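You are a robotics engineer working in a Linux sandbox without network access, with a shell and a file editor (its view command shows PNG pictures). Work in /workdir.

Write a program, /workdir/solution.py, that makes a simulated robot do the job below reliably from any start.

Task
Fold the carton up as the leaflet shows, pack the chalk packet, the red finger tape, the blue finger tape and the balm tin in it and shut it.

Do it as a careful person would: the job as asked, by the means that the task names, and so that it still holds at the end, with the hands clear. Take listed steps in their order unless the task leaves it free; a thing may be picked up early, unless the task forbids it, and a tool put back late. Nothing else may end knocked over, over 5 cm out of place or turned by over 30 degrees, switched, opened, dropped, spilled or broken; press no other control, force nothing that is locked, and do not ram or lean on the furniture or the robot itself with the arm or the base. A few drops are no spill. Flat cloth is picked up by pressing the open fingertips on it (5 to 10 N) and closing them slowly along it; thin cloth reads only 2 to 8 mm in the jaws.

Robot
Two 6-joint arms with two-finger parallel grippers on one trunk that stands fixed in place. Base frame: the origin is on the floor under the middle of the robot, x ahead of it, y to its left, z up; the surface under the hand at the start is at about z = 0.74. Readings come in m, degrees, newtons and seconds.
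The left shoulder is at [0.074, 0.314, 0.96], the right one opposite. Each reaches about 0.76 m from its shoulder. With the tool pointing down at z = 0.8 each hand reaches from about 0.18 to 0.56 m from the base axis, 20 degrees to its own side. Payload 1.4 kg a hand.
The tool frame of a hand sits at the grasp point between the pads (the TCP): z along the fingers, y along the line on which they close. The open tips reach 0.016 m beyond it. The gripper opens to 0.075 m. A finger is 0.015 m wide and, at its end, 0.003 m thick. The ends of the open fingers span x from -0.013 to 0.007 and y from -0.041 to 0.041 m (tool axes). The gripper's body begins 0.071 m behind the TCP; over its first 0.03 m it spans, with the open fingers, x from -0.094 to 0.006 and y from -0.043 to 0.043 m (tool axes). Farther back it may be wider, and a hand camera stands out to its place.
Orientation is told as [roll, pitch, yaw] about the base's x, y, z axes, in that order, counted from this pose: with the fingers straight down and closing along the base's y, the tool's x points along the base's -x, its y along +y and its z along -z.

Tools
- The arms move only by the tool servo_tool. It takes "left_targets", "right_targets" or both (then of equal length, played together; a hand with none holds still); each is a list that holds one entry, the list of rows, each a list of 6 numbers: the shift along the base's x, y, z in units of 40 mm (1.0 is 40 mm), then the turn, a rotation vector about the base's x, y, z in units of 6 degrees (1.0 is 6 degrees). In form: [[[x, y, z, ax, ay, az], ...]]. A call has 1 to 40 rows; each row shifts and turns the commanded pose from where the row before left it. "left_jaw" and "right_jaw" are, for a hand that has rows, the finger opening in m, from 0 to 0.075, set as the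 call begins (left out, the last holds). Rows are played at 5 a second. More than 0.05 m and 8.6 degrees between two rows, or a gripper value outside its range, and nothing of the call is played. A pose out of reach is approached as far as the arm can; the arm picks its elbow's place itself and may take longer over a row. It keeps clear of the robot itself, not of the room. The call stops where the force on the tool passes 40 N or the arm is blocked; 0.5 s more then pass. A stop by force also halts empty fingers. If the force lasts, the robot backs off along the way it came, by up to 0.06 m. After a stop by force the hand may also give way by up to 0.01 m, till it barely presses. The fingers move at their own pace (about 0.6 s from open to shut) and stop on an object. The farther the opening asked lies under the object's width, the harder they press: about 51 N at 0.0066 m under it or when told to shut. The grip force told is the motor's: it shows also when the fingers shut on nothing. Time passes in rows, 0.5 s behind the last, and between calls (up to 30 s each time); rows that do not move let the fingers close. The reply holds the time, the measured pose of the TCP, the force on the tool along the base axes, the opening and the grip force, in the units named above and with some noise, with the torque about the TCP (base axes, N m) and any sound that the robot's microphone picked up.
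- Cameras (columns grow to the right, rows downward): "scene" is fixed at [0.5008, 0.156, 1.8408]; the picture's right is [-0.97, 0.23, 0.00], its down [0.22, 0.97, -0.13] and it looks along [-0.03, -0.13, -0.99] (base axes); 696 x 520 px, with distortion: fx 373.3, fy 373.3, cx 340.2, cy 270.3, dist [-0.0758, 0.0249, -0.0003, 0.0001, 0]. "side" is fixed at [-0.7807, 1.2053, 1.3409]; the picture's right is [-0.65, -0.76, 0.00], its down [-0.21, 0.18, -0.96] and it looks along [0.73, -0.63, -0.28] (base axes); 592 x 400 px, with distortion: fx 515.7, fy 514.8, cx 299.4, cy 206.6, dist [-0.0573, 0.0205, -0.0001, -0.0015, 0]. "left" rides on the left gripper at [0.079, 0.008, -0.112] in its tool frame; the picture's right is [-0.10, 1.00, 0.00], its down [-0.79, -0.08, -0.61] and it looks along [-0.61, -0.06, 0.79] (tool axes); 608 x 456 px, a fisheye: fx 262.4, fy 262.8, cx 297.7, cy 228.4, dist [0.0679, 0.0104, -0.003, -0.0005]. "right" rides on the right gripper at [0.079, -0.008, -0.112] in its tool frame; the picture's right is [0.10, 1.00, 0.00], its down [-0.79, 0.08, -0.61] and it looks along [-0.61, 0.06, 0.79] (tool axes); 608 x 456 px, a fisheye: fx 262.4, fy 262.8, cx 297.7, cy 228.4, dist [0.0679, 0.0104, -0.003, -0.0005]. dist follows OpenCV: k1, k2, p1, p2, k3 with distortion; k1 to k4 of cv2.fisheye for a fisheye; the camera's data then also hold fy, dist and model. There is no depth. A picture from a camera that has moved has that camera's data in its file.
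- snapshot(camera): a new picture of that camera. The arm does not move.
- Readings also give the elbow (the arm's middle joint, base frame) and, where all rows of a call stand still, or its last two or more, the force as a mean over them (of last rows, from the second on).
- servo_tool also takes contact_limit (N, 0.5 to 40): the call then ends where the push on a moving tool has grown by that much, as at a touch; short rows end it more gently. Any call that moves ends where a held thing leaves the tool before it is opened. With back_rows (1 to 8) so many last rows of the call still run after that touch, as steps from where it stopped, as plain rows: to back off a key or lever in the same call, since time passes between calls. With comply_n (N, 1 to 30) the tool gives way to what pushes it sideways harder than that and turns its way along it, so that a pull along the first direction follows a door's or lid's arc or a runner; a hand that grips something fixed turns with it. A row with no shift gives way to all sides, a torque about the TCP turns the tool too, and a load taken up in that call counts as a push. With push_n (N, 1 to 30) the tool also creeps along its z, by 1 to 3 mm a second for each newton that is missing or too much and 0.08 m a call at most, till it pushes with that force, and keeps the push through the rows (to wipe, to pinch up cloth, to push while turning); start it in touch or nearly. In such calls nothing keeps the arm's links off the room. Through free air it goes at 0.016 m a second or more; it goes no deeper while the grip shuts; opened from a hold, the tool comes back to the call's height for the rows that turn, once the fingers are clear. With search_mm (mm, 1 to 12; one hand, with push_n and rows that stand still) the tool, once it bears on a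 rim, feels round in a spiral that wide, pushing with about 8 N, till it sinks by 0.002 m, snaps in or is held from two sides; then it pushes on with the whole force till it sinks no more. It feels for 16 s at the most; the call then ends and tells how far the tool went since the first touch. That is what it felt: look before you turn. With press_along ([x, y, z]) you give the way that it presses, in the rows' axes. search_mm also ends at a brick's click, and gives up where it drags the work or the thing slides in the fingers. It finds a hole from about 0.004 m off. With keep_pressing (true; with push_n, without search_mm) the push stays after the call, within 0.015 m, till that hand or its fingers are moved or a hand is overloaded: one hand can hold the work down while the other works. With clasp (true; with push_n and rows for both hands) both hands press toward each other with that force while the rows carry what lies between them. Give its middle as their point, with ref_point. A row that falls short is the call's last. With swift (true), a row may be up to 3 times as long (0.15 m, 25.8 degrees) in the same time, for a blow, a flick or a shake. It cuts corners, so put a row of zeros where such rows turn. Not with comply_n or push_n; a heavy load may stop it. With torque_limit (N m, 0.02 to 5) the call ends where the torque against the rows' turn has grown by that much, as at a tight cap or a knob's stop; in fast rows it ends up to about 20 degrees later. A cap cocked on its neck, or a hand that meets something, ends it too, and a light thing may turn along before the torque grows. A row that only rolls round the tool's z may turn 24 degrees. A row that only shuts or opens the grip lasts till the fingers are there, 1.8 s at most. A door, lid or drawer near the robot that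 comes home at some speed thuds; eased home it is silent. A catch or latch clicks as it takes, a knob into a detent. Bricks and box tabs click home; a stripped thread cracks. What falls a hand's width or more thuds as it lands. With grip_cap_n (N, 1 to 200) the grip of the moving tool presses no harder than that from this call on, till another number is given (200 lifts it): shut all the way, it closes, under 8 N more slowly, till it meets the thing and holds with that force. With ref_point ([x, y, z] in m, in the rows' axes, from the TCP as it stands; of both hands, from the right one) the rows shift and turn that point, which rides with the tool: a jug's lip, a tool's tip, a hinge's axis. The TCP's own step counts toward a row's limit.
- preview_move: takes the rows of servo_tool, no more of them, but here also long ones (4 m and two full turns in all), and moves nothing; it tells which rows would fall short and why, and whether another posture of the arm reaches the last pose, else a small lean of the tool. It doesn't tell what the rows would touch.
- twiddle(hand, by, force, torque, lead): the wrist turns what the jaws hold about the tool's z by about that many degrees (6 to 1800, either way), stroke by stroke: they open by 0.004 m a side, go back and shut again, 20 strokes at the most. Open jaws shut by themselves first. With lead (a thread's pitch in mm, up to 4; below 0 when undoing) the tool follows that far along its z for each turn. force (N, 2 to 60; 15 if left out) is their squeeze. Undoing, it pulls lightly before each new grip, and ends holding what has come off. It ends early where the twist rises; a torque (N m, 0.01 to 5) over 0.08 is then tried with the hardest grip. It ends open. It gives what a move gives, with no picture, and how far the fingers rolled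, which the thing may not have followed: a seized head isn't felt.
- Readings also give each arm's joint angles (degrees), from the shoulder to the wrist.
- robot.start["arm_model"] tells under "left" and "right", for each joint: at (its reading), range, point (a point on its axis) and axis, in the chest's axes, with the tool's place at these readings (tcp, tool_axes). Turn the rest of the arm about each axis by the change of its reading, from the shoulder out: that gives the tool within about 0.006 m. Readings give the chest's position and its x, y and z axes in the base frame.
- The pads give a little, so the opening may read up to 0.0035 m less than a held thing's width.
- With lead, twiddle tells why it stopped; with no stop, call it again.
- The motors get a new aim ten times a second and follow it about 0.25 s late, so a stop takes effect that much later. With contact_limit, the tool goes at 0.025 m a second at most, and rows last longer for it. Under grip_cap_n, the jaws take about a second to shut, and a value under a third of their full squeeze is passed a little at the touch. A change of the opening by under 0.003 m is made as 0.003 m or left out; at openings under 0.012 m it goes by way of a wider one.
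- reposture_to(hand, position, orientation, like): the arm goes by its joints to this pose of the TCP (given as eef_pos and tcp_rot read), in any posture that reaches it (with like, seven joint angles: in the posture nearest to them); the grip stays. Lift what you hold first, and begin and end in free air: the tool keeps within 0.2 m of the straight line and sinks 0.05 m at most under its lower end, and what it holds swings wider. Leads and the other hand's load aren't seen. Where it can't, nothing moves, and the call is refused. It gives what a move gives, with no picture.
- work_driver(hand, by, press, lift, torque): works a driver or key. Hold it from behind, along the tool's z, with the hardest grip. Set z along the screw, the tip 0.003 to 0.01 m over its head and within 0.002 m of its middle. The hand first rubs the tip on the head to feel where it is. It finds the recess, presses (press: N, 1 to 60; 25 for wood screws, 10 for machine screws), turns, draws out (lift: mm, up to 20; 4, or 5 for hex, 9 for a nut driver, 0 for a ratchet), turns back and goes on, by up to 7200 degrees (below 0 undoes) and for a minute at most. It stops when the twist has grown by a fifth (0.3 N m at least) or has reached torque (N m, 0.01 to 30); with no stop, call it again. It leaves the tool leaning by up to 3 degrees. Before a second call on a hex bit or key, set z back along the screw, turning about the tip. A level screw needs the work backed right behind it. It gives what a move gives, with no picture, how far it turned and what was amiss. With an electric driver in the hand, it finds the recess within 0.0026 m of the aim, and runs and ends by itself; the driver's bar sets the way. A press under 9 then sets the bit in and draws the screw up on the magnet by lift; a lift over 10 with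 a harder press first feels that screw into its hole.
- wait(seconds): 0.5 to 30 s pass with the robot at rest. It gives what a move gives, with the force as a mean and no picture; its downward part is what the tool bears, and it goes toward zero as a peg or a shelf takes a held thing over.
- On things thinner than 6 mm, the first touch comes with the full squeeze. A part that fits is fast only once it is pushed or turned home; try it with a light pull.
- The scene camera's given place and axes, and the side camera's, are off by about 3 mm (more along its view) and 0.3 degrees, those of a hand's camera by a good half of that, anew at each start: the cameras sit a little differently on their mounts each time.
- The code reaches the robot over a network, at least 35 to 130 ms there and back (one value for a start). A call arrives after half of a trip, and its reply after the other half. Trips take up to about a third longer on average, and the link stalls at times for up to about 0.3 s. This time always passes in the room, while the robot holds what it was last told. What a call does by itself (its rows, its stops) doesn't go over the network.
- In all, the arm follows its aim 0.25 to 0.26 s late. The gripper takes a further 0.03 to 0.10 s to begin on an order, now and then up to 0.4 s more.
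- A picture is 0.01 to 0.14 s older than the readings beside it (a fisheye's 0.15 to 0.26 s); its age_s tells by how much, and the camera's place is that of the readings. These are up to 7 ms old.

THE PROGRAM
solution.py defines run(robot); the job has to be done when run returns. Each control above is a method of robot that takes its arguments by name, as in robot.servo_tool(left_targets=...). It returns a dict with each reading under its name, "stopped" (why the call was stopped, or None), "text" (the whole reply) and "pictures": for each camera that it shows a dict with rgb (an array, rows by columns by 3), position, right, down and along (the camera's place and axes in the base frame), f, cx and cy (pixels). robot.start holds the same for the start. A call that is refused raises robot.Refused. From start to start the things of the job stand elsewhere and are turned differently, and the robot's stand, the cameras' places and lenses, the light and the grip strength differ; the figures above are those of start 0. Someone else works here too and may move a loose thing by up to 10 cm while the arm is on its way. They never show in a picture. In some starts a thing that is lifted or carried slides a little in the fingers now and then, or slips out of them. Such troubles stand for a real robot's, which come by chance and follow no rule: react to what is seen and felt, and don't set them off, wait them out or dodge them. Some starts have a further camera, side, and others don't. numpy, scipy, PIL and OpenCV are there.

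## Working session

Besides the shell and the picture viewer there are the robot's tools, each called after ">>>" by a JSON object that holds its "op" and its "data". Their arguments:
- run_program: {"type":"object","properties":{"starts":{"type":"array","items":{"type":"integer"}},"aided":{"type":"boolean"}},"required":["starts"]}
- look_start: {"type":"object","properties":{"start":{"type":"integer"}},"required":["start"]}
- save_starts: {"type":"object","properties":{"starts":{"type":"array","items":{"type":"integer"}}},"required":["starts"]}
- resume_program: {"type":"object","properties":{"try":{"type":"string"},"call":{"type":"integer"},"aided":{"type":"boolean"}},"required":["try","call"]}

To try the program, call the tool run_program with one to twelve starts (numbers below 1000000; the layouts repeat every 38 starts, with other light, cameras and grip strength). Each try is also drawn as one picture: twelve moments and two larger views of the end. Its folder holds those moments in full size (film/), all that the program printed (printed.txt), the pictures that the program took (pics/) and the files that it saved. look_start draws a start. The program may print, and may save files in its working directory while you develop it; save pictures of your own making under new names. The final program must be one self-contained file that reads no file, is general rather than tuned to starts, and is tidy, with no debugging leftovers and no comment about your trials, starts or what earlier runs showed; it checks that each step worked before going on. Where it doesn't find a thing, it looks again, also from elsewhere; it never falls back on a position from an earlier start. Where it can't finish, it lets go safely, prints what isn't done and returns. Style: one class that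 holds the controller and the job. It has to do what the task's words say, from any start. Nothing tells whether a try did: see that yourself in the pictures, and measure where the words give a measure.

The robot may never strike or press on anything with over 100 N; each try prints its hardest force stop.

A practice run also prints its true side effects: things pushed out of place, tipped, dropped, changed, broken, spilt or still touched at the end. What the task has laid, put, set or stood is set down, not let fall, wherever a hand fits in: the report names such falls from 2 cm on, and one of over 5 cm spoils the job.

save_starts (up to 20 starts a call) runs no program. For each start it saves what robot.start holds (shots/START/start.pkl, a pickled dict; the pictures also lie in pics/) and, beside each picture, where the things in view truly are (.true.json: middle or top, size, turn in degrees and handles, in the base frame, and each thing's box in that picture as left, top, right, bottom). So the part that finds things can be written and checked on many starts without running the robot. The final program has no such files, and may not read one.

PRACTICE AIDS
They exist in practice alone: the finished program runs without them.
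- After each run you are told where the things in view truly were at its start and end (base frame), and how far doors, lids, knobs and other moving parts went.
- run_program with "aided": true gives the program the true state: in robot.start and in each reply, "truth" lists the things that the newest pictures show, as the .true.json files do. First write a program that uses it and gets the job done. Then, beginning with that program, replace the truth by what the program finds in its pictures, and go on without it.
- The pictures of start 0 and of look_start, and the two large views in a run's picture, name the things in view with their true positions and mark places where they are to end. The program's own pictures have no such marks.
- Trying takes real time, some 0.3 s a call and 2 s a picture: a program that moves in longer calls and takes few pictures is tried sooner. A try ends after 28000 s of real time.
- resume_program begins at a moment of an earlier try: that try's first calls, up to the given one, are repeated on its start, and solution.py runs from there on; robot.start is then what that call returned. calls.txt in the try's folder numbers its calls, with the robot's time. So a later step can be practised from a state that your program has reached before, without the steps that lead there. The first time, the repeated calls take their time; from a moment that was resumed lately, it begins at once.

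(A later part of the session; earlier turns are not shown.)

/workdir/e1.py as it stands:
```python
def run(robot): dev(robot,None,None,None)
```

```bash
cd /workdir; cat src/h_shut.py src/d_see.py
```

```text
    # ------------------------------------------------------------------ shutting

    def shut(self):
        unsure = {}

        def look():
            self.withdraw(self.back)
            turn = slant(self.robotward, 5, self.lidward, 35)
            self.inside = self.peer(self.front, Way(self.at(0.05 * self.near, -0.1, 0.13), turn), unsure)

        def closed():
            return self.folds["back wall"] + self.folds["lid"]

        def covered():
            top = np.array([[self.at(x, y, 0.05) for x in np.arange(-0.08, 0.08, 0.004)] for y in np.arange(-0.07, 0.07, 0.004)])
            return likeness(read(self.inside, project(self.inside, top)), "blue").mean() < 0.01

        def act(_):
            unsure.update({"back wall": (32, 92), "lid": (0, 96)})
            if closed() < 158:
                self.close_lid()
            self.press_lid()
            self.folds.update({"back wall": 88, "lid": 94})

        self.persist("the lid does not stay shut", look, lambda: closed() > 176 and covered(), act, 5)

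    def close_lid(self):
        """The back hand folds the lid over between its fingers; the front one leads the flap in behind the wall."""
        front, back, lidward = self.front, self.back, self.lidward

        def pushing(wall, lid, distance, tilt):
            at, inward = self.on_lid(wall, lid, distance)
            turn = slant(self.robotward, 0, -lidward, tilt)
            return Way(at, turn, spot=finger(turn, -lidward, JAW + 0.002)), inward

        def backing(wall, opening=0, tilt=56):
            turn, inward = slant(self.robotward, 0, -lidward, tilt), rising(lidward, wall + 90)
            at = self.at(0, 0.0815, CARD / 2) + rising(lidward, wall) * 0.038 - inward * 0.003
            return Way(at, turn, spot=finger(turn, lidward, opening + 0.002)), inward

        def guiding(y, z):
            return Way(self.at(0, y, z), slant(self.robotward, 0, lidward, 17))

        wall, lid = self.folds["back wall"], self.folds["lid"]
        self.hold(front, (-0.055 * self.near, -0.079, 0.053), 55, 20, inward=3)
        if lid < 25:
            opening, steps = JAW, [pushing(angle, 5, 0.125, 45) for angle in (wall, 55, 70, 80, 90) if angle >= wall]
            steps += [pushing(90, *step) for step in ((20, 0.12, 45), (34, 0.11, 39), (44, 0.085, 32), (52, 0.066, 29))]
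        else:       # a lid that is bent already would catch its wings behind the ears, so the wall itself is pushed up
            opening, steps = 0, [backing(angle) for angle in np.linspace(wall, 87, 5)]
        first = steps[0][0]
        self.travel(back, first._replace(at=first.at + lidward * 0.06), opening)
        self.move({back: first})
        force = self.lead(back, steps[1:], 1.5, 7 if opening else 5, slack=0.004)
        if not opening:
            for opening, tilt, share in (0.025, 56, 0.8), (0.05, 56, 0.7), (JAW, 54, 0.7), (JAW, 42, 0.4):
                self.move({back: backing(87, opening, tilt)[0]._replace(force=-share * force * lidward)}, jaws={back: opening})
            force = 1.5
        steps = [pushing(90, 60, 0.064, 33)] + [pushing(90, 64.5, 0.064, 32)] * 3
        force = self.lead(back, steps, force, 8, slack=0.003)
        way, inward = steps[-1]
        if (way.at - self.place_of(back, way.spot)) @ inward > 0.011:
            raise Fault("the lid is caught")
        post = raised(self.aim(front), 0)
        self.move({front: [post, post._replace(at=post.at - lidward * 0.04 + UP * 0.012), guiding(-0.115, 0.078)]}, step=0.01)
        push = self.lead(front, [(guiding(y, z), lidward) for y, z in (
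            (-0.098, 0.078), (-0.09, 0.075), (-0.082, 0.071), (-0.076, 0.068), (-0.07, 0.066))], 0, 6, slack=0.002)
        for lid, z in (68, 0.058), (71, 0.055), (76, 0.055), (80, 0.055):
            self.move({front: guiding(-0.07, z)._replace(force=lidward * push)}, step=0.005)
            force = self.lead(back, [pushing(90, lid, 0.064, 32)], force, 14, slack=0.002)
        self.move({front: [guiding(-0.07, 0.06), guiding(-0.12, 0.065), guiding(-0.15, 0.09)]}, step=0.01)
        self.rise(back, TABLE + 0.085)
        self.folds.update({"back wall": 88, "lid": 84})

    def press_lid(self):
        """Press the lid home near its front edge."""
        hand, turn = self.back, slant(self.robotward, 0, -self.lidward, 25)
        self.withdraw(self.front)
        self.travel(hand, Way(self.at(0, -0.035, 0.055 + 0.12 * cos(self.folds["lid"] - 4)), turn), 0)
        self.move({hand: Way(self.at(0, -0.035, 0.053), turn, -8 * UP)}, step=0.006)
        self.rise(hand, TABLE + 0.12)


def run(robot):
    CartonPacker(robot).work()
    # ------------------------------------------------------------------ seeing

    def view(self, camera):
        """A new picture, with its colours taken against the table's and the camera's true place."""
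        self.call("wait", seconds=0.5)
        view = develop(self.call("snapshot", camera=camera)["pictures"][camera])
        view.colour -= self.table_colour[camera]
        table = view.colour[(abs(view.colour) < [0.06, 0.06, 0.8]).all(2)]
        view.colour -= np.median(table, 0) if len(table) > 3000 else 0
        view.bare = self.edge + 0.012, self.foot - 0.005
        if camera in HANDS:
            self.arms[camera].droop += 0.12 * np.clip(self.load(camera) / STIFFNESS, -DEGREE, DEGREE)
            read_tcp, read_turn = self.chain(camera, self.joints(camera))[:2]
            tcp, turn = self.pose(camera)
            view.mount = read_turn.T @ (view.eye - read_tcp), read_turn.T @ view.axes
            view.eye, view.axes = tcp + turn @ (view.mount[0] + self.arms[camera].error[17:]), turn @ view.mount[1]
        return view

    def fit(self, view, place, folds, doubt, reaches, parts=PARTS):
        """Shift the camera, the carton and its folds till the rims of the parts lie on the picture's edges.

        `doubt` tells how far each may be off: the camera's place and axes, the carton's place and
        heading, the folds that are not flat. Returns the new place and folds, and the share of the rims that fit.
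        """
        sigma = np.repeat(doubt * np.array([1, DEGREE, 1, DEGREE, DEGREE]), [3, 3, 2, 1, len(PARTS)])
        sigma[9:] *= [folds[part] != 0 for part in PARTS]
        moved = np.zeros(len(sigma))
        for reach in reaches:
            turns, shifts = panel_frames(place, folds)
            seen = seek_rims(view, turns, shifts, reach, parts)
            if seen is None:
                return place, folds, 0
            axes = np.einsum("pij,pj->pi", turns, [np.cross(panel.outward, UP) for panel in PANELS.values()])
            pivots = shifts + np.einsum("pij,pj->pi", turns, [
                panel.outward * panel.crease + UP * CARD / 2 for panel in PANELS.values()])
            swing = (np.cross(seen.points[:, None] - pivots, seen.across[:, None]) * axes).sum(2)
            jacobian = seen.scale[:, None] * sigma * np.c_[
                -seen.across, -np.cross(seen.points - view.eye, seen.across), seen.across[:, :2],
                np.cross(seen.points - shifts[0], seen.across)[:, 2], swing * CARRIES[seen.owner]]
            step, trust = np.zeros(len(sigma)), seen.found * seen.weight
            for spread in reach / 2, reach / 3, reach / 5, reach / 5:
                weight = trust / (1 + ((seen.offset - jacobian @ step) / spread) ** 2) ** 2 / 2
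                covariance = np.linalg.inv(jacobian.T @ (jacobian * weight[:, None]) + np.eye(len(sigma)))
                step = covariance @ (jacobian.T @ (weight * seen.offset) - moved)
            agree = trust @ (abs(seen.offset - jacobian @ step) < 1.2)
            moved, step = moved + step, step * sigma
            view.eye, view.axes = view.eye + step[:3], spin(step[3:6]) @ view.axes
            view.doubt = (covariance * np.outer(sigma, sigma))[:6, :6]
            place = place + step[6:9] / [1, 1, DEGREE]
            folds = {part: folds[part] + change / DEGREE for part, change in zip(PARTS, step[9:])}
        return place, folds, agree / max(110, seen.weight @ np.maximum(seen.clear, seen.found))

    def find_folds(self, view, place, folds, spans, parts):
        """The folds, within their spans, at which the parts' rims agree best with the picture."""
        def score(trial):
            seen = seek_rims(view, *panel_frames(place, trial), coarse, parts)
            agree = seen.weight @ (seen.found * (1 - (seen.offset / (coarse + 1)) ** 2) - 0.4 * seen.clear) if seen else 0
            return agree - 0.02 * sum(abs(trial[part] - folds[part]) for part in spans)

        coarse = 2.0 * len(spans)
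        grid = product(*(np.arange(low, high + 1, coarse) for low, high in spans.values()))
        return max(({**folds, **dict(zip(spans, angles))} for angles in grid), key=score)

    def note(self, view, unsure):
        """Take the carton's place and folds from a hand's view; `unsure` gives spans for folds that have changed."""
        def carried(roots):
            return [part for part in PARTS if any(hangs_on(part, root) for root in roots)]

        def sought(place, folds):
            view.eye, view.axes = camera
            place, folds, _ = self.fit(view, place, folds, [0.001, 0.2, 0.015, 4, 2], (16, 10, 6, 3), sure)
            for number, spans in enumerate(searches):
                later = carried([part for others in searches[number + 1:] for part in others])
                folds = self.find_folds(view, place, folds, spans, [part for part in carried(spans) if part not in later])
            view.eye, view.axes = camera
            place, folds, share = self.fit(view, place, folds, [0.001, 0.2, 0.005, 1, 4], (6, 4, 3, 2))
            return share - 0.08 * (np.linalg.norm((place - self.place)[:2]) > 0.04), place, folds, view.eye, view.axes

        # Two folds in a row are sought together; otherwise each by itself, from the base outward.
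        searches = [unsure] if len(unsure) == 2 else [{part: span} for part, span in unsure.items()]
        sure = [part for part in PARTS if part not in carried(unsure)]
        guesses = [self.folds] + [{**self.folds, **{part: np.interp(share, [0, 1], span) for part, span in unsure.items()}}
                                  for share in (0.25, 0.45, 0.65) if unsure]
        camera, headings = (view.eye, view.axes), self.place[2] + np.arange(-36, 37, 3)
        best = sought(self.place, self.folds)
        for guess in guesses:
            if best[0] < FAIR_FIT + 0.1:
                view.eye, view.axes = camera
                place = match(view, card_solids(guess), "table", self.place, 0.14, headings, 0.004)[1]
                best = max(best, sought(place, guess), key=lambda entry: entry[0])
        if best[0] < FAIR_FIT:
            self.place, self.folds = self.find_carton(self.overview(), guesses, headings)
            raise Fault("the carton does not look as expected")
        _, self.place, self.folds, view.eye, view.axes = best

    def overview(self):
        """Two views of the scene camera; the arms hide different parts of the table in them."""
        views = []
        for aside in 0.13, HOME[1]:
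            for hand in HANDS:
                self.rise(hand, TABLE + 0.19)
            self.move({hand: Way(np.r_[HOME[0], aside * side, TABLE + 0.19], DOWN) for hand, side in HANDS.items()},
                      step=0.03, degrees=7)
            views.append(self.view("scene"))
        return views

    def find_carton(self, views, guesses, headings):
        """The carton's place in the scene camera's views, and the best of the guesses of its folds."""
        found = [(*match(view, card_solids(folds), "table", TABLE_MIDDLE, (0.25, 0.35), headings, 0.008), view, folds)
                 for view in views for folds in guesses]
        score, place, view, folds = max(found, key=lambda entry: entry[0])
        if score < 0.5:
            raise Fault("the carton is not to be seen")
        return self.fit(view, place, folds, [0, 0, 0.02, 5, 5], (6, 3, 2))[0], folds

    def find_item(self, view, name, centre, span, cell):
        """The item's place, if the view shows it within the span of the centre."""
        item = ITEMS[name]
        score, place = match(view, item.solids, "ground", centre, span,
                             [0] if item.round else np.arange(0, 360, 10), cell, item.height)
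        if score > 0.6:
            return match(view, item.solids, "ground", place, 3 * cell,
                         place[2] + ([0] if item.round else np.arange(-8, 9, 2)), cell / 2, item.height)
        return 0, None

    def find_items(self, views, names):
        for name in names:
            score, place = max((self.find_item(view, name, TABLE_MIDDLE, (0.36, 0.62), 0.003) for view in views),
                               key=lambda entry: entry[0])
            if score > 0.65:
                self.items[name] = place

    def survey(self):
        """Find the blank, the things, the table's near edge, the wall on the right and the leaflet's foot."""
        views = self.overview()
        self.place = self.find_carton(views, [self.folds], np.arange(0, 360, 4))[0]
        self.find_items(views, ITEMS)
        table, card, white = (chart(views, kind) for kind in ("table", "card", "white"))
        for name, place in self.items.items():
            card |= np.linalg.norm(TABLE_GRID[..., :2] - place[:2], axis=2) < ITEMS[name].radius + 0.012
        self.ground = patches(cv2.dilate((table | card).astype(np.uint8), np.ones((3, 3))), 19, 19)
        x, y = TABLE_GRID[..., 0], TABLE_GRID[..., 1]
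        table = patches(table & self.ground, 7, 7)
        self.edge = np.percentile(np.where(table, x, 1).min(0)[abs(y[0]) < 0.55], 12) - 0.005
        self.wall = np.percentile(np.where(table, y, 0).min(1)[abs(x[:, 0] - self.edge - 0.22) < 0.2], 15) - 0.005
        paper = white & ~self.ground & (x > self.place[0] + 0.14) & (abs(y) < 0.33)
        self.leaflet = TABLE_GRID[patches(cv2.morphologyEx(paper.astype(np.uint8), cv2.MORPH_CLOSE, np.ones((7, 7))), 40, 5)]
        ahead = self.leaflet[:, 0]
        self.foot = np.percentile(ahead[ahead < ahead.min() + 0.04], 5) if len(ahead) else np.inf

    def plan_work(self):
        """Choose where the carton is folded, with its lid to the nearer side, and which hand takes which end."""
        lid_left = cos(self.place[2]) > 0
        self.front, self.back = ("right", "left") if lid_left else ("left", "right")
        self.near = -1 if lid_left else 1       # the side of the carton's own x that faces the robot
        y = max(-0.055, self.wall + 0.44) if lid_left else max(0.055, self.wall + 0.535)
        self.bench = np.array([max(np.clip(self.foot - 0.145, 0.395, 0.41), self.edge + 0.07), y, 0 if lid_left else 180])
        self.first_bench = np.r_[max(np.clip(self.foot - 0.165, 0.35, 0.385), self.edge + 0.04), self.bench[1:]]

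    def viewpoint(self, hand, spread, high):
        """A pose, drawn at random, from which the hand sees the blank: all of it from high up, or as at work."""
        side, homeward = HANDS[hand], self.homeward(hand, self.at(0, 0.07))
        for _ in range(100):
            x, y, z, roll, lean, tilt = spread.uniform([-0.1, -0.08, 0.06, -25, 0, -25], [0.11, 0.22, 0.13, 115, 30, 45])
            point, camera = np.r_[self.bench[:2] + [x, side * y], TABLE], about(UP, -side * roll) @ -X
            if high:
                camera = about(UP, roll - 45) @ homeward
                point, z, lean, tilt = self.at(0, 0.07) + camera * (0.1 + x) + homeward * y / 2, 0.2, lean / 2, tilt / 2
            way = raised(Way(point, slant(camera, lean, side * np.cross(UP, camera), tilt)), TABLE + z)
            if self.clear_of_room(way._replace(at=way.at + 0.03 * X)) and not self.hindrance(hand, [way], 50):
                return way
        raise Fault(f"the {hand} hand cannot get over the blank")

    def calibrate(self, hand, spread):
        """Learn how the arm is off its told model, from its camera's views of the flat blank."""
        def misfit(error):
            rows = []
            for q, view, weight in sights:
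                tcp, turn = self.true_pose(hand, q, error * ARM_ERROR)
                eye = tcp + turn @ (view.mount[0] + (error * ARM_ERROR)[17:])
                rows.append(weight @ np.r_[eye - view.eye, between(view.axes, turn @ view.mount[1])])
            return np.r_[np.ravel(rows), error]

        arm, sights = self.arms[hand], []
        arm.error = np.zeros(len(ARM_ERROR))
        for _ in range(2 * SIGHTS):
            high = len(sights) < 5
            self.move({hand: self.viewpoint(hand, spread, high)}, step=0.025, degrees=7)
            view = self.view(hand)
            if high:
                seen = match(view, card_solids(self.folds), "table", self.place, 0.08,
                             self.place[2] + np.arange(-12, 13, 2), 0.004)[1]
                twist = about(UP, self.place[2] - seen[2])
                view.eye, view.axes = np.r_[self.place[:2], 0] + twist @ (view.eye - np.r_[seen[:2], 0]), twist @ view.axes
            if self.fit(view, self.place, self.folds, [0.015, 4, 0, 0, 0], (20, 14, 10, 6, 3, 2))[2] < FAIR_FIT:
                continue
            weight = np.linalg.inv(np.linalg.cholesky(view.doubt + np.diag(UNEXPLAINED ** 2)))
            sights.append((self.joints(hand) - FLEX * self.load(hand), view, weight))
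            if len(sights) in (2, 5, 9, 15, SIGHTS):
                result = least_squares(misfit, arm.error / ARM_ERROR, loss="soft_l1", f_scale=1.5, max_nfev=20)
                arm.error = result.x * ARM_ERROR
            if len(sights) == SIGHTS:
                return np.median(abs(result.fun)) < 1.5
        return False

    def get_bearings(self):
        def learn(attempt):
            self.survey()
            self.plan_work()
            for hand in list(unlearnt):
                if self.calibrate(hand, np.random.default_rng(attempt)):
                    unlearnt.remove(hand)
                self.withdraw(hand)
                self.ground |= chart([self.view(hand)], "table")

        unlearnt = list(HANDS)
        self.persist("the cameras do not agree on where the carton is", lambda: None, lambda: not unlearnt, learn, 3)
```

```bash
cd /workdir; cat go.sh lg.sh sm.py rd.py pn.py
```

```text
#!/bin/bash
# go.sh FIRST LAST [RUN CALL [START]]   (FIRST/LAST may be -)
cd /workdir; F=$([ "$1" = - ] && echo None || echo "'$1'"); L=$([ "$2" = - ] && echo None || echo "'$2'")
cat x_extra.py > e1.py 2>/dev/null
echo "def run(robot): dev(robot,$([ -n "$3" ] && echo "($3,$4,'${5:-*}')" || echo None),$F,$L)" >> e1.py
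python3 build.py e1.py
#!/bin/bash
# lg.sh nLines [run [start]]   (G=pattern filters)
cd /workdir; R=$(printf %03d ${2:-$((10#$(ls runs|tail -1|cut -c1-3)))})
for D in runs/${R}_start${3:-*}; do echo $D
sed -E 's/\. +/ /g; s/\.\]/]/g; s/\[ +/[/g; s/ +\]/]/g; s/ +/ /g; s/array//g; s/\b0\.([0-9])/.\1/g' $D/log.txt | grep -E "${G:-.}" | cut -c1-${W:-230} | tail -n $1; done
# compact trace: python3 sm.py RUN [start]
import sys,glob,re
A=dict(start_fold='P',swing='S',start_ear='E',squeeze_ear='Q',lift_front='L',roll_front='R',press_wall_top='T',lift_lid='LL',push_back_wall='PB',set_aside='aside',draw_near='draw',carry='C',search='search',close_lid='CL',press_lid='PL')
for d in sorted(glob.glob(f"runs/{int(sys.argv[1]):03d}_start{sys.argv[2] if len(sys.argv)>2 else '*'}")):
    o=[d[14:]+':']; key=None; n=0
    for l in open(d+'/log.txt'):
        w=l.split()
        if w[1]=='####':
            a=w[2]; key={'fold_side':r'\b[lr]s','right_side':r'\b[lr]s','fold_ear':r'\b[lr][fb]e','crease_wing':r'\b[lr]w','crease_flap':r'\bf','fold_back':r'\bbw','fold_front':r'\b(?:fw|iw)','shut':r'\b(?:bw|l|f)'}.get(a); first=a not in('right_side',)
            o.append('|'+{'fold_side':'s','right_side':'rs','fold_ear':'e','crease_wing':'w','crease_flap':'fl','fold_back':'bk','fold_front':'fr','make_room':'room','pack_item':w[3][:3],'bring':'br'}.get(a,a)+(f'@{w[0]}' if a in('fold_front','fold_back','shut','end','make_room') or w[3][:3]=='cha' else ''))
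        elif w[1]=='>': o.append(A.get(w[2],w[2])+(w[3][:2] if w[2] in('set_aside','search') else '')); first=False
        elif w[1]=='!!': o.append(f'<{w[0]} '+re.sub(r"\s+"," ",re.sub(r"FAULT \w+\(.|stopped in |the |hand|[()]",'',' '.join(w[2:])))[:44]+'>') if w[2]=='FAULT' else 0
        elif w[1]=='SOUND': o.append('♪'+('' if 'click' in l else ' '.join(w[3:6])))
        elif w[1] in('le','ri'):
            if o[-1].startswith('|br') or o[-1]=='.' or o[-1].strip('.')=='': o.append('.') if not key else 0
            if key and not first:
                m=re.findall(key+r'=(-?\d+)(/-?\d+)?',l)[:2 if 'fw' in key else 1 if 'bw|' not in key else 3]
                o.append(','.join(a+(b if b and abs(int(a)-int(b[1:]))>3 else '' if b else '?') for a,b in m))
        elif w[1]=='EXC': o.append(l[-200:])
    print(re.sub(r'(?<=\.) \.','.',' '.join(o)).replace(' |','|'))
# python3 rd.py RUN_startN FROM TO HAND : readings
import re,sys
T=re.split(r'\n(?=\d+ [a-z_]+ )',open(f'runs/{sys.argv[1]}/texts.txt').read()); h=sys.argv[4]
for t in T:
    k=int(t.split()[0])
    if 'eef_pos' not in t or not int(sys.argv[2])<=k<=int(sys.argv[3]): continue
    g=lambda n:re.search(h+'_'+n+r': (.*)',t)[1].replace(', ',' ').replace('0.','.').replace(' .0 ',' ')
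    print(k,t.split()[1][:5],re.search(r'time: (\S+)',t)[1],g('eef_pos'),g('joint angles'),'F',g('wrist_force'),g('torque'),g('width'),'STOP' if 'stopped' in t else '')
# python3 pn.py GLOB : one line per pinch: load share on the heel (-1 claw .. +1 heel), widths, result
import sys,glob,re,numpy as np
from scipy.spatial.transform import Rotation as Ro
for d in sorted(glob.glob('runs/'+sys.argv[1])):
    T={int(t.split()[0]):t for t in re.split(r'\n(?=\d+ [a-z_]+ )',open(d+'/texts.txt').read())}
    L=open(d+'/log.txt').read().split('\n'); stage=''
    g=lambda t,h,n:np.array(eval(re.search(h+'_'+n+r': (.*)',t)[1]))
    for i,l in enumerate(L):
        w=l.split()
        if len(w)>2 and w[1]=='####': stage=w[2][-5:]+' '+(w[3] if '=' not in w[3] else '')
        if len(w)>2 and w[2]=='start_fold':
            k=int(w[0]); h=w[3]; nx=next(x for x in L[i+1:] if x.split()[1] in('le','ri','!!')); e=int(nx.split()[0])
            ts=[T[j] for j in range(k+1,e+1) if j in T and 'eef_pos' in T[j] and g(T[j],h,'wrist_force')[2]>11 and g(T[j],h,'eef_pos')[2]<.79]
            if not ts: print(d[14:],stage,'none'); continue
            R=lambda t:Ro.from_euler('xyz',g(t,h,'tcp_rot'),degrees=True).as_matrix()@np.diag([-1,1,-1])
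            s=np.sign((R(ts[-1])[:,2]-R(ts[0])[:,2])@R(ts[0])[:,1]); out=R(ts[0])[:,1]*s   # fingers swing toward out
            ax=np.cross(-out,[0,0,1])
            o=[f"{(g(t,h,'torque')@ax)/(g(t,h,'wrist_force')[2]*g(t,h,'width')/2):.1f}/{g(t,h,'width')*1e3:.0f}" for t in ts]
            r=re.findall(r'\b(?:[lr][sw]|iw|f)=(-?\d+/?-?\d*)',nx)
            print(d[14:],stage,h[0],w[4][:4],' '.join(o),'->',*r[:1] or [nx[:30]])
```

```bash
cd /workdir; python3 sm.py 99 | cut -c1-1400; grep -h "stopped" runs/099_start*/texts.txt | sed -E 's/row [0-9]+/row N/' | sort | uniq -c
```

```text
39:|room@256 asideba C searchch|br ..|s P 2 P 25/21 S 89|br ..|s P 13 P 28 S 95|e E 44 Q 77 Q 93|e E 48 Q 88|e E 49 Q 91|e E 50 Q 91|rs 84? S 90?|rs 86? S 92?|fr@822 P 12/8 P 19/15 L 46,23/17 R 88,20/101 T ♪ |w P 23 S 96|w P 23 S 96|fl P 27 S 60|bk@1219 LL 15 PB 33?|cha@1288 C|red C <1348 a finger has come down on red finger tape' [> C <1368 a finger has come down on red finger tape' [> C <1388 a finger has come down on red finger tape' [> C|blu C|bal C|shut@1520 CL PL 85,96,62/86|end@1705
40:|room@261|br ...|s P 9 P 25 S 89|br ..|s P 17 S 94|e E 45 Q 82|e E 48 Q 88|e E 49 Q 90|e E 78/85 Q 78/85|rs 83? S 89?|rs 86? S 93?|fr@767 P 0 P 15/8 P 21 L 48,24/20 R ♪ 92/98 T |w P 25 S 97|w P <1053 row 8 right : arm was blocked on something o> 0 P 23 S 96|fl P 23 S 56|bk@1205 LL 15 PB 32?|cha@1274 C|red C|blu C|bal C|shut@1446 CL PL 88?,75/94,49/85 PL 88?,75/94,48/86 PL 88?,75/93,48/86 PL 87?,94,48/86|end@1766
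41:|room@281 asidere C asideba C|br ...|s P <408 row 1 left : force on tool passed its limit > 0 P 4 P 16/10 P 24/17 S 89|br <555 carton does not look as expected' ['<lambda>>|s P 29/22 S 95|e E 48 Q 82/87|e E 51 Q 88|e E 50 Q 90|e E 81/86 Q 80/86|rs 84? S 90?|rs 86? S 92?|fr@963 P 11/4 P 16/10 P 23 L 45,32/22 R ♪  T |w P 24 S 100|w P <1263 row 8 right : arm was blocked on something o> 4/0 P <1283 row 7 right : arm was blocked on something o> 5/0 P 28/24 S 96|fl P 21 S 63|bk@1438 LL 15 PB 32|cha@1507 C|red C|blu C|bal C|shut@1679 CL PL 85?,96,63/86|end@1930
44:|room@296|br ..|s P 10 P 28 S 89|br ..|s P <467 row 2 left : arm was blocked on something ou> 1 P 26/21 S 95|e E 46 Q 80 Q 90/94|e E 52 Q 90|e E 49 Q 90|e E 50 Q 90|rs 84? S 90?|rs 87? S 93?|fr@815 P 16/6 P 19 L 46,28/19 R ♪  T |w P 27 S 96|w P 23 S 98|fl P 26 S 56|bk@1207 LL 15 PB 32|cha@1276 C|red C|blu C|bal C|shut@1447 CL PL 84?,96,62/86|end@1710
45:|room@256|br ....|s P 12 P 27 S 86 S 88|br ..|s P 19 S 95|e E 46 Q 82/86|e E 48 Q 87|e E 50 Q 89|e E 80/85 Q 79/85|rs 84? S 90?|rs 89?|fr@806 P 14/8 P 24/19 L 46,28/20 R 50,43 R 88,20/102 T ♪ |w P 25 S 97|w P 24/28 S 97|fl P 26 S 55|bk@1233 LL 15 PB 33|cha@1302 C|red C|blu C|bal C|shut@1474 CL PL 87?,94,53/86|end@1740
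49:|room@271|br ....|s P 4 P 22/17 S 89|br . <475 right cannot reach [ 0.52 -0.137 0.82 ]' ['d> <500 carton does not look as expected' ['<lambda>>|s P 8 P 28/24 S 96|br ...|e E 45 Q 84|e E 46 Q 87|e E 52 Q 91|e E 79/85 Q 78/85|rs 83? S 90?|rs 88?|fr@900 P <946 carton does not look as expected' ['look', 1> 14/6 P <998 carton does not look as expected' ['look', 1> 23/15 L 47,22/17 R <1045 inner wall does not go over ears' ['act_or_s> 56/52,47/17 R ♪ 92/98 T |w P 24 S 100|w P <1233 work is too near for right ' ['act', 1455, '>|br ... P S|br ..|fl P 28 S 54|bk@1441 LL 15 PB 33|cha@1510 asidech C C|red C|blu <1644 carton does not look as expected' ['look', 1> asidebl C <1666 a finger has come down on blue finger tape' > <1689 carton does not look as expected' ['look', 1> asidebl C <1743 carton does not look as expected' ['look', 1> C|bal <1801 carton does not look as expected' ['look', 1> C|shut@1844 CL PL 85?,96,47/86|end@2104
50:|room@256 asidere C|br ...|s P 0 P 0 P 0 P 0 P 0 P 0 P 0 P <541 row 9 left : force on tool passed its limit > 6 P 19/11 S 90|br ...|s P <690 row 7 left : arm was blocked on something ou> 0 P <710 row 6 left : arm was blocked on something ou> 0 P <739 row 9 left : force on tool passed its limit > 14 P 27 S 95|e E -47/-42 Q -47/-42|e E -47/-42 Q -47/-42|e E 49 Q 90|e E 78/84 Q 90|rs 88?|rs 87? S 93?|fr@1048 P 14/1 P 17/2 P 21/3 L 47,24/6 R 88,16/102 T ♪ |w P 25 S 96|w P 23 S 96|fl P 27 S 60|bk@1473 LL 16 PB 32|cha@1542 asidech C C|red C|blu C|bal asideba C C|shut@1784 CL PL 87?,96,53/85|end@2045
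57:|room@256 asidere C asidebl C|br ....|s P 12 P 24 S 89|br ...|s P 27/20 S 95|br ..|e E 42 Q 81 Q 92|e E 50 Q 86|e E 51 Q 89|e E 46 Q 90|rs 82? S 89?|rs 86? S 93?|fr@925 P 14/6 P 25/18 L 48,24/20 R 55/51,33/50 R 88,16/101 T ♪ |w P 24 S 95|w P <1213 work is too near for right ' ['act', 1455, '>|br . <1242 left cannot reach [0.5 0.115 0.82 ]' ['drag'> P S|br ..|fl P <1373 row 6 right : force on tool passed its limit> 0 P 29 S 57|bk@1446 LL 16 PB 34|cha@1515 asidech draw asidech draw asidech draw asidech draw asidech draw asidech draw asidech draw asidech draw 1725 EXC [('logged', 1908), ('pack', 1702), ('f', 1935), ('pack_item', 1747), ('persist', 466)] Fault('the chalk packet does not get into the carton')
|end@1729
60:|room@256 asidebl C|br ...|s P 12 P 27 S 84 S 89|br ..|s P 17 S 94|e E 40 Q 82|e E 48 Q 85|e E 48 Q 92|e E 78/84 Q 78/84|rs 84? S 90?|rs 88?|fr@823 P 14/6 P 20/16 L 46,28/18 R ♪ 92/99 T |w P <999 row 8 right : arm was blocked on something o> 0 P <1019 row 7 right : arm was blocked on something o> 0 P <1039 row 6 right : arm was blocked on something o> 0 P <1059 row 5 right : arm was blocked on something o> 0 P <1080 row 2 right : arm was blocked on something o> 0 P 6 P 9 P <1153 row 2 right : arm was blocked on something o> 7 P 10 P 14 1216 EXC [('logged', 1908), ('crease_lid', 1443), ('f', 1935), ('crease_wing', 1461), ('fold', 1084), ('persist', 466)] Fault("the lid's left wing does not stay up")
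|end@1220
64:|room@266 asidebl C asideba C|br ...|s P 7 P 26 S 88|br ..|s P 19 S 94|e E 45 Q 83|e E 52 Q 87|e E 48 Q 89|e E 78/84 Q 77/84|rs 81? S 89?|rs 89?|fr@808 P 16/9 P 19 L 45,24/19 R 88,21/101 T ♪ |w P 25 S 95|w P 22 S 96|fl P 27 S 55|bk@1200 LL 15 PB 33|cha@1269 asidech C C|red C|blu C C|bal C|shut@1512 CL PL 87?,94,52/86|end@1773
      3 stopped in row N (left hand): the arm was blocked (hand on something outside); the commanded pose is now the measured one
      1 stopped in row N (left hand): the arm was blocked; the commanded pose is now the measured one
      3 stopped in row N (left hand): the force on the tool passed its limit at 40 N (the readings are from after the stop); the commanded pose is now the measured one
     11 stopped in row N (left hand): the held thing left the tool; the commanded pose is now the measured one
      9 stopped in row N (right hand): the arm was blocked (hand on something outside); the commanded pose is now the measured one
      3 stopped in row N (right hand): the arm was blocked; the commanded pose is now the measured one
      1 stopped in row N (right hand): the force on the tool passed its limit at 40 N (the readings are from after the stop); the commanded pose is now the measured one
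```

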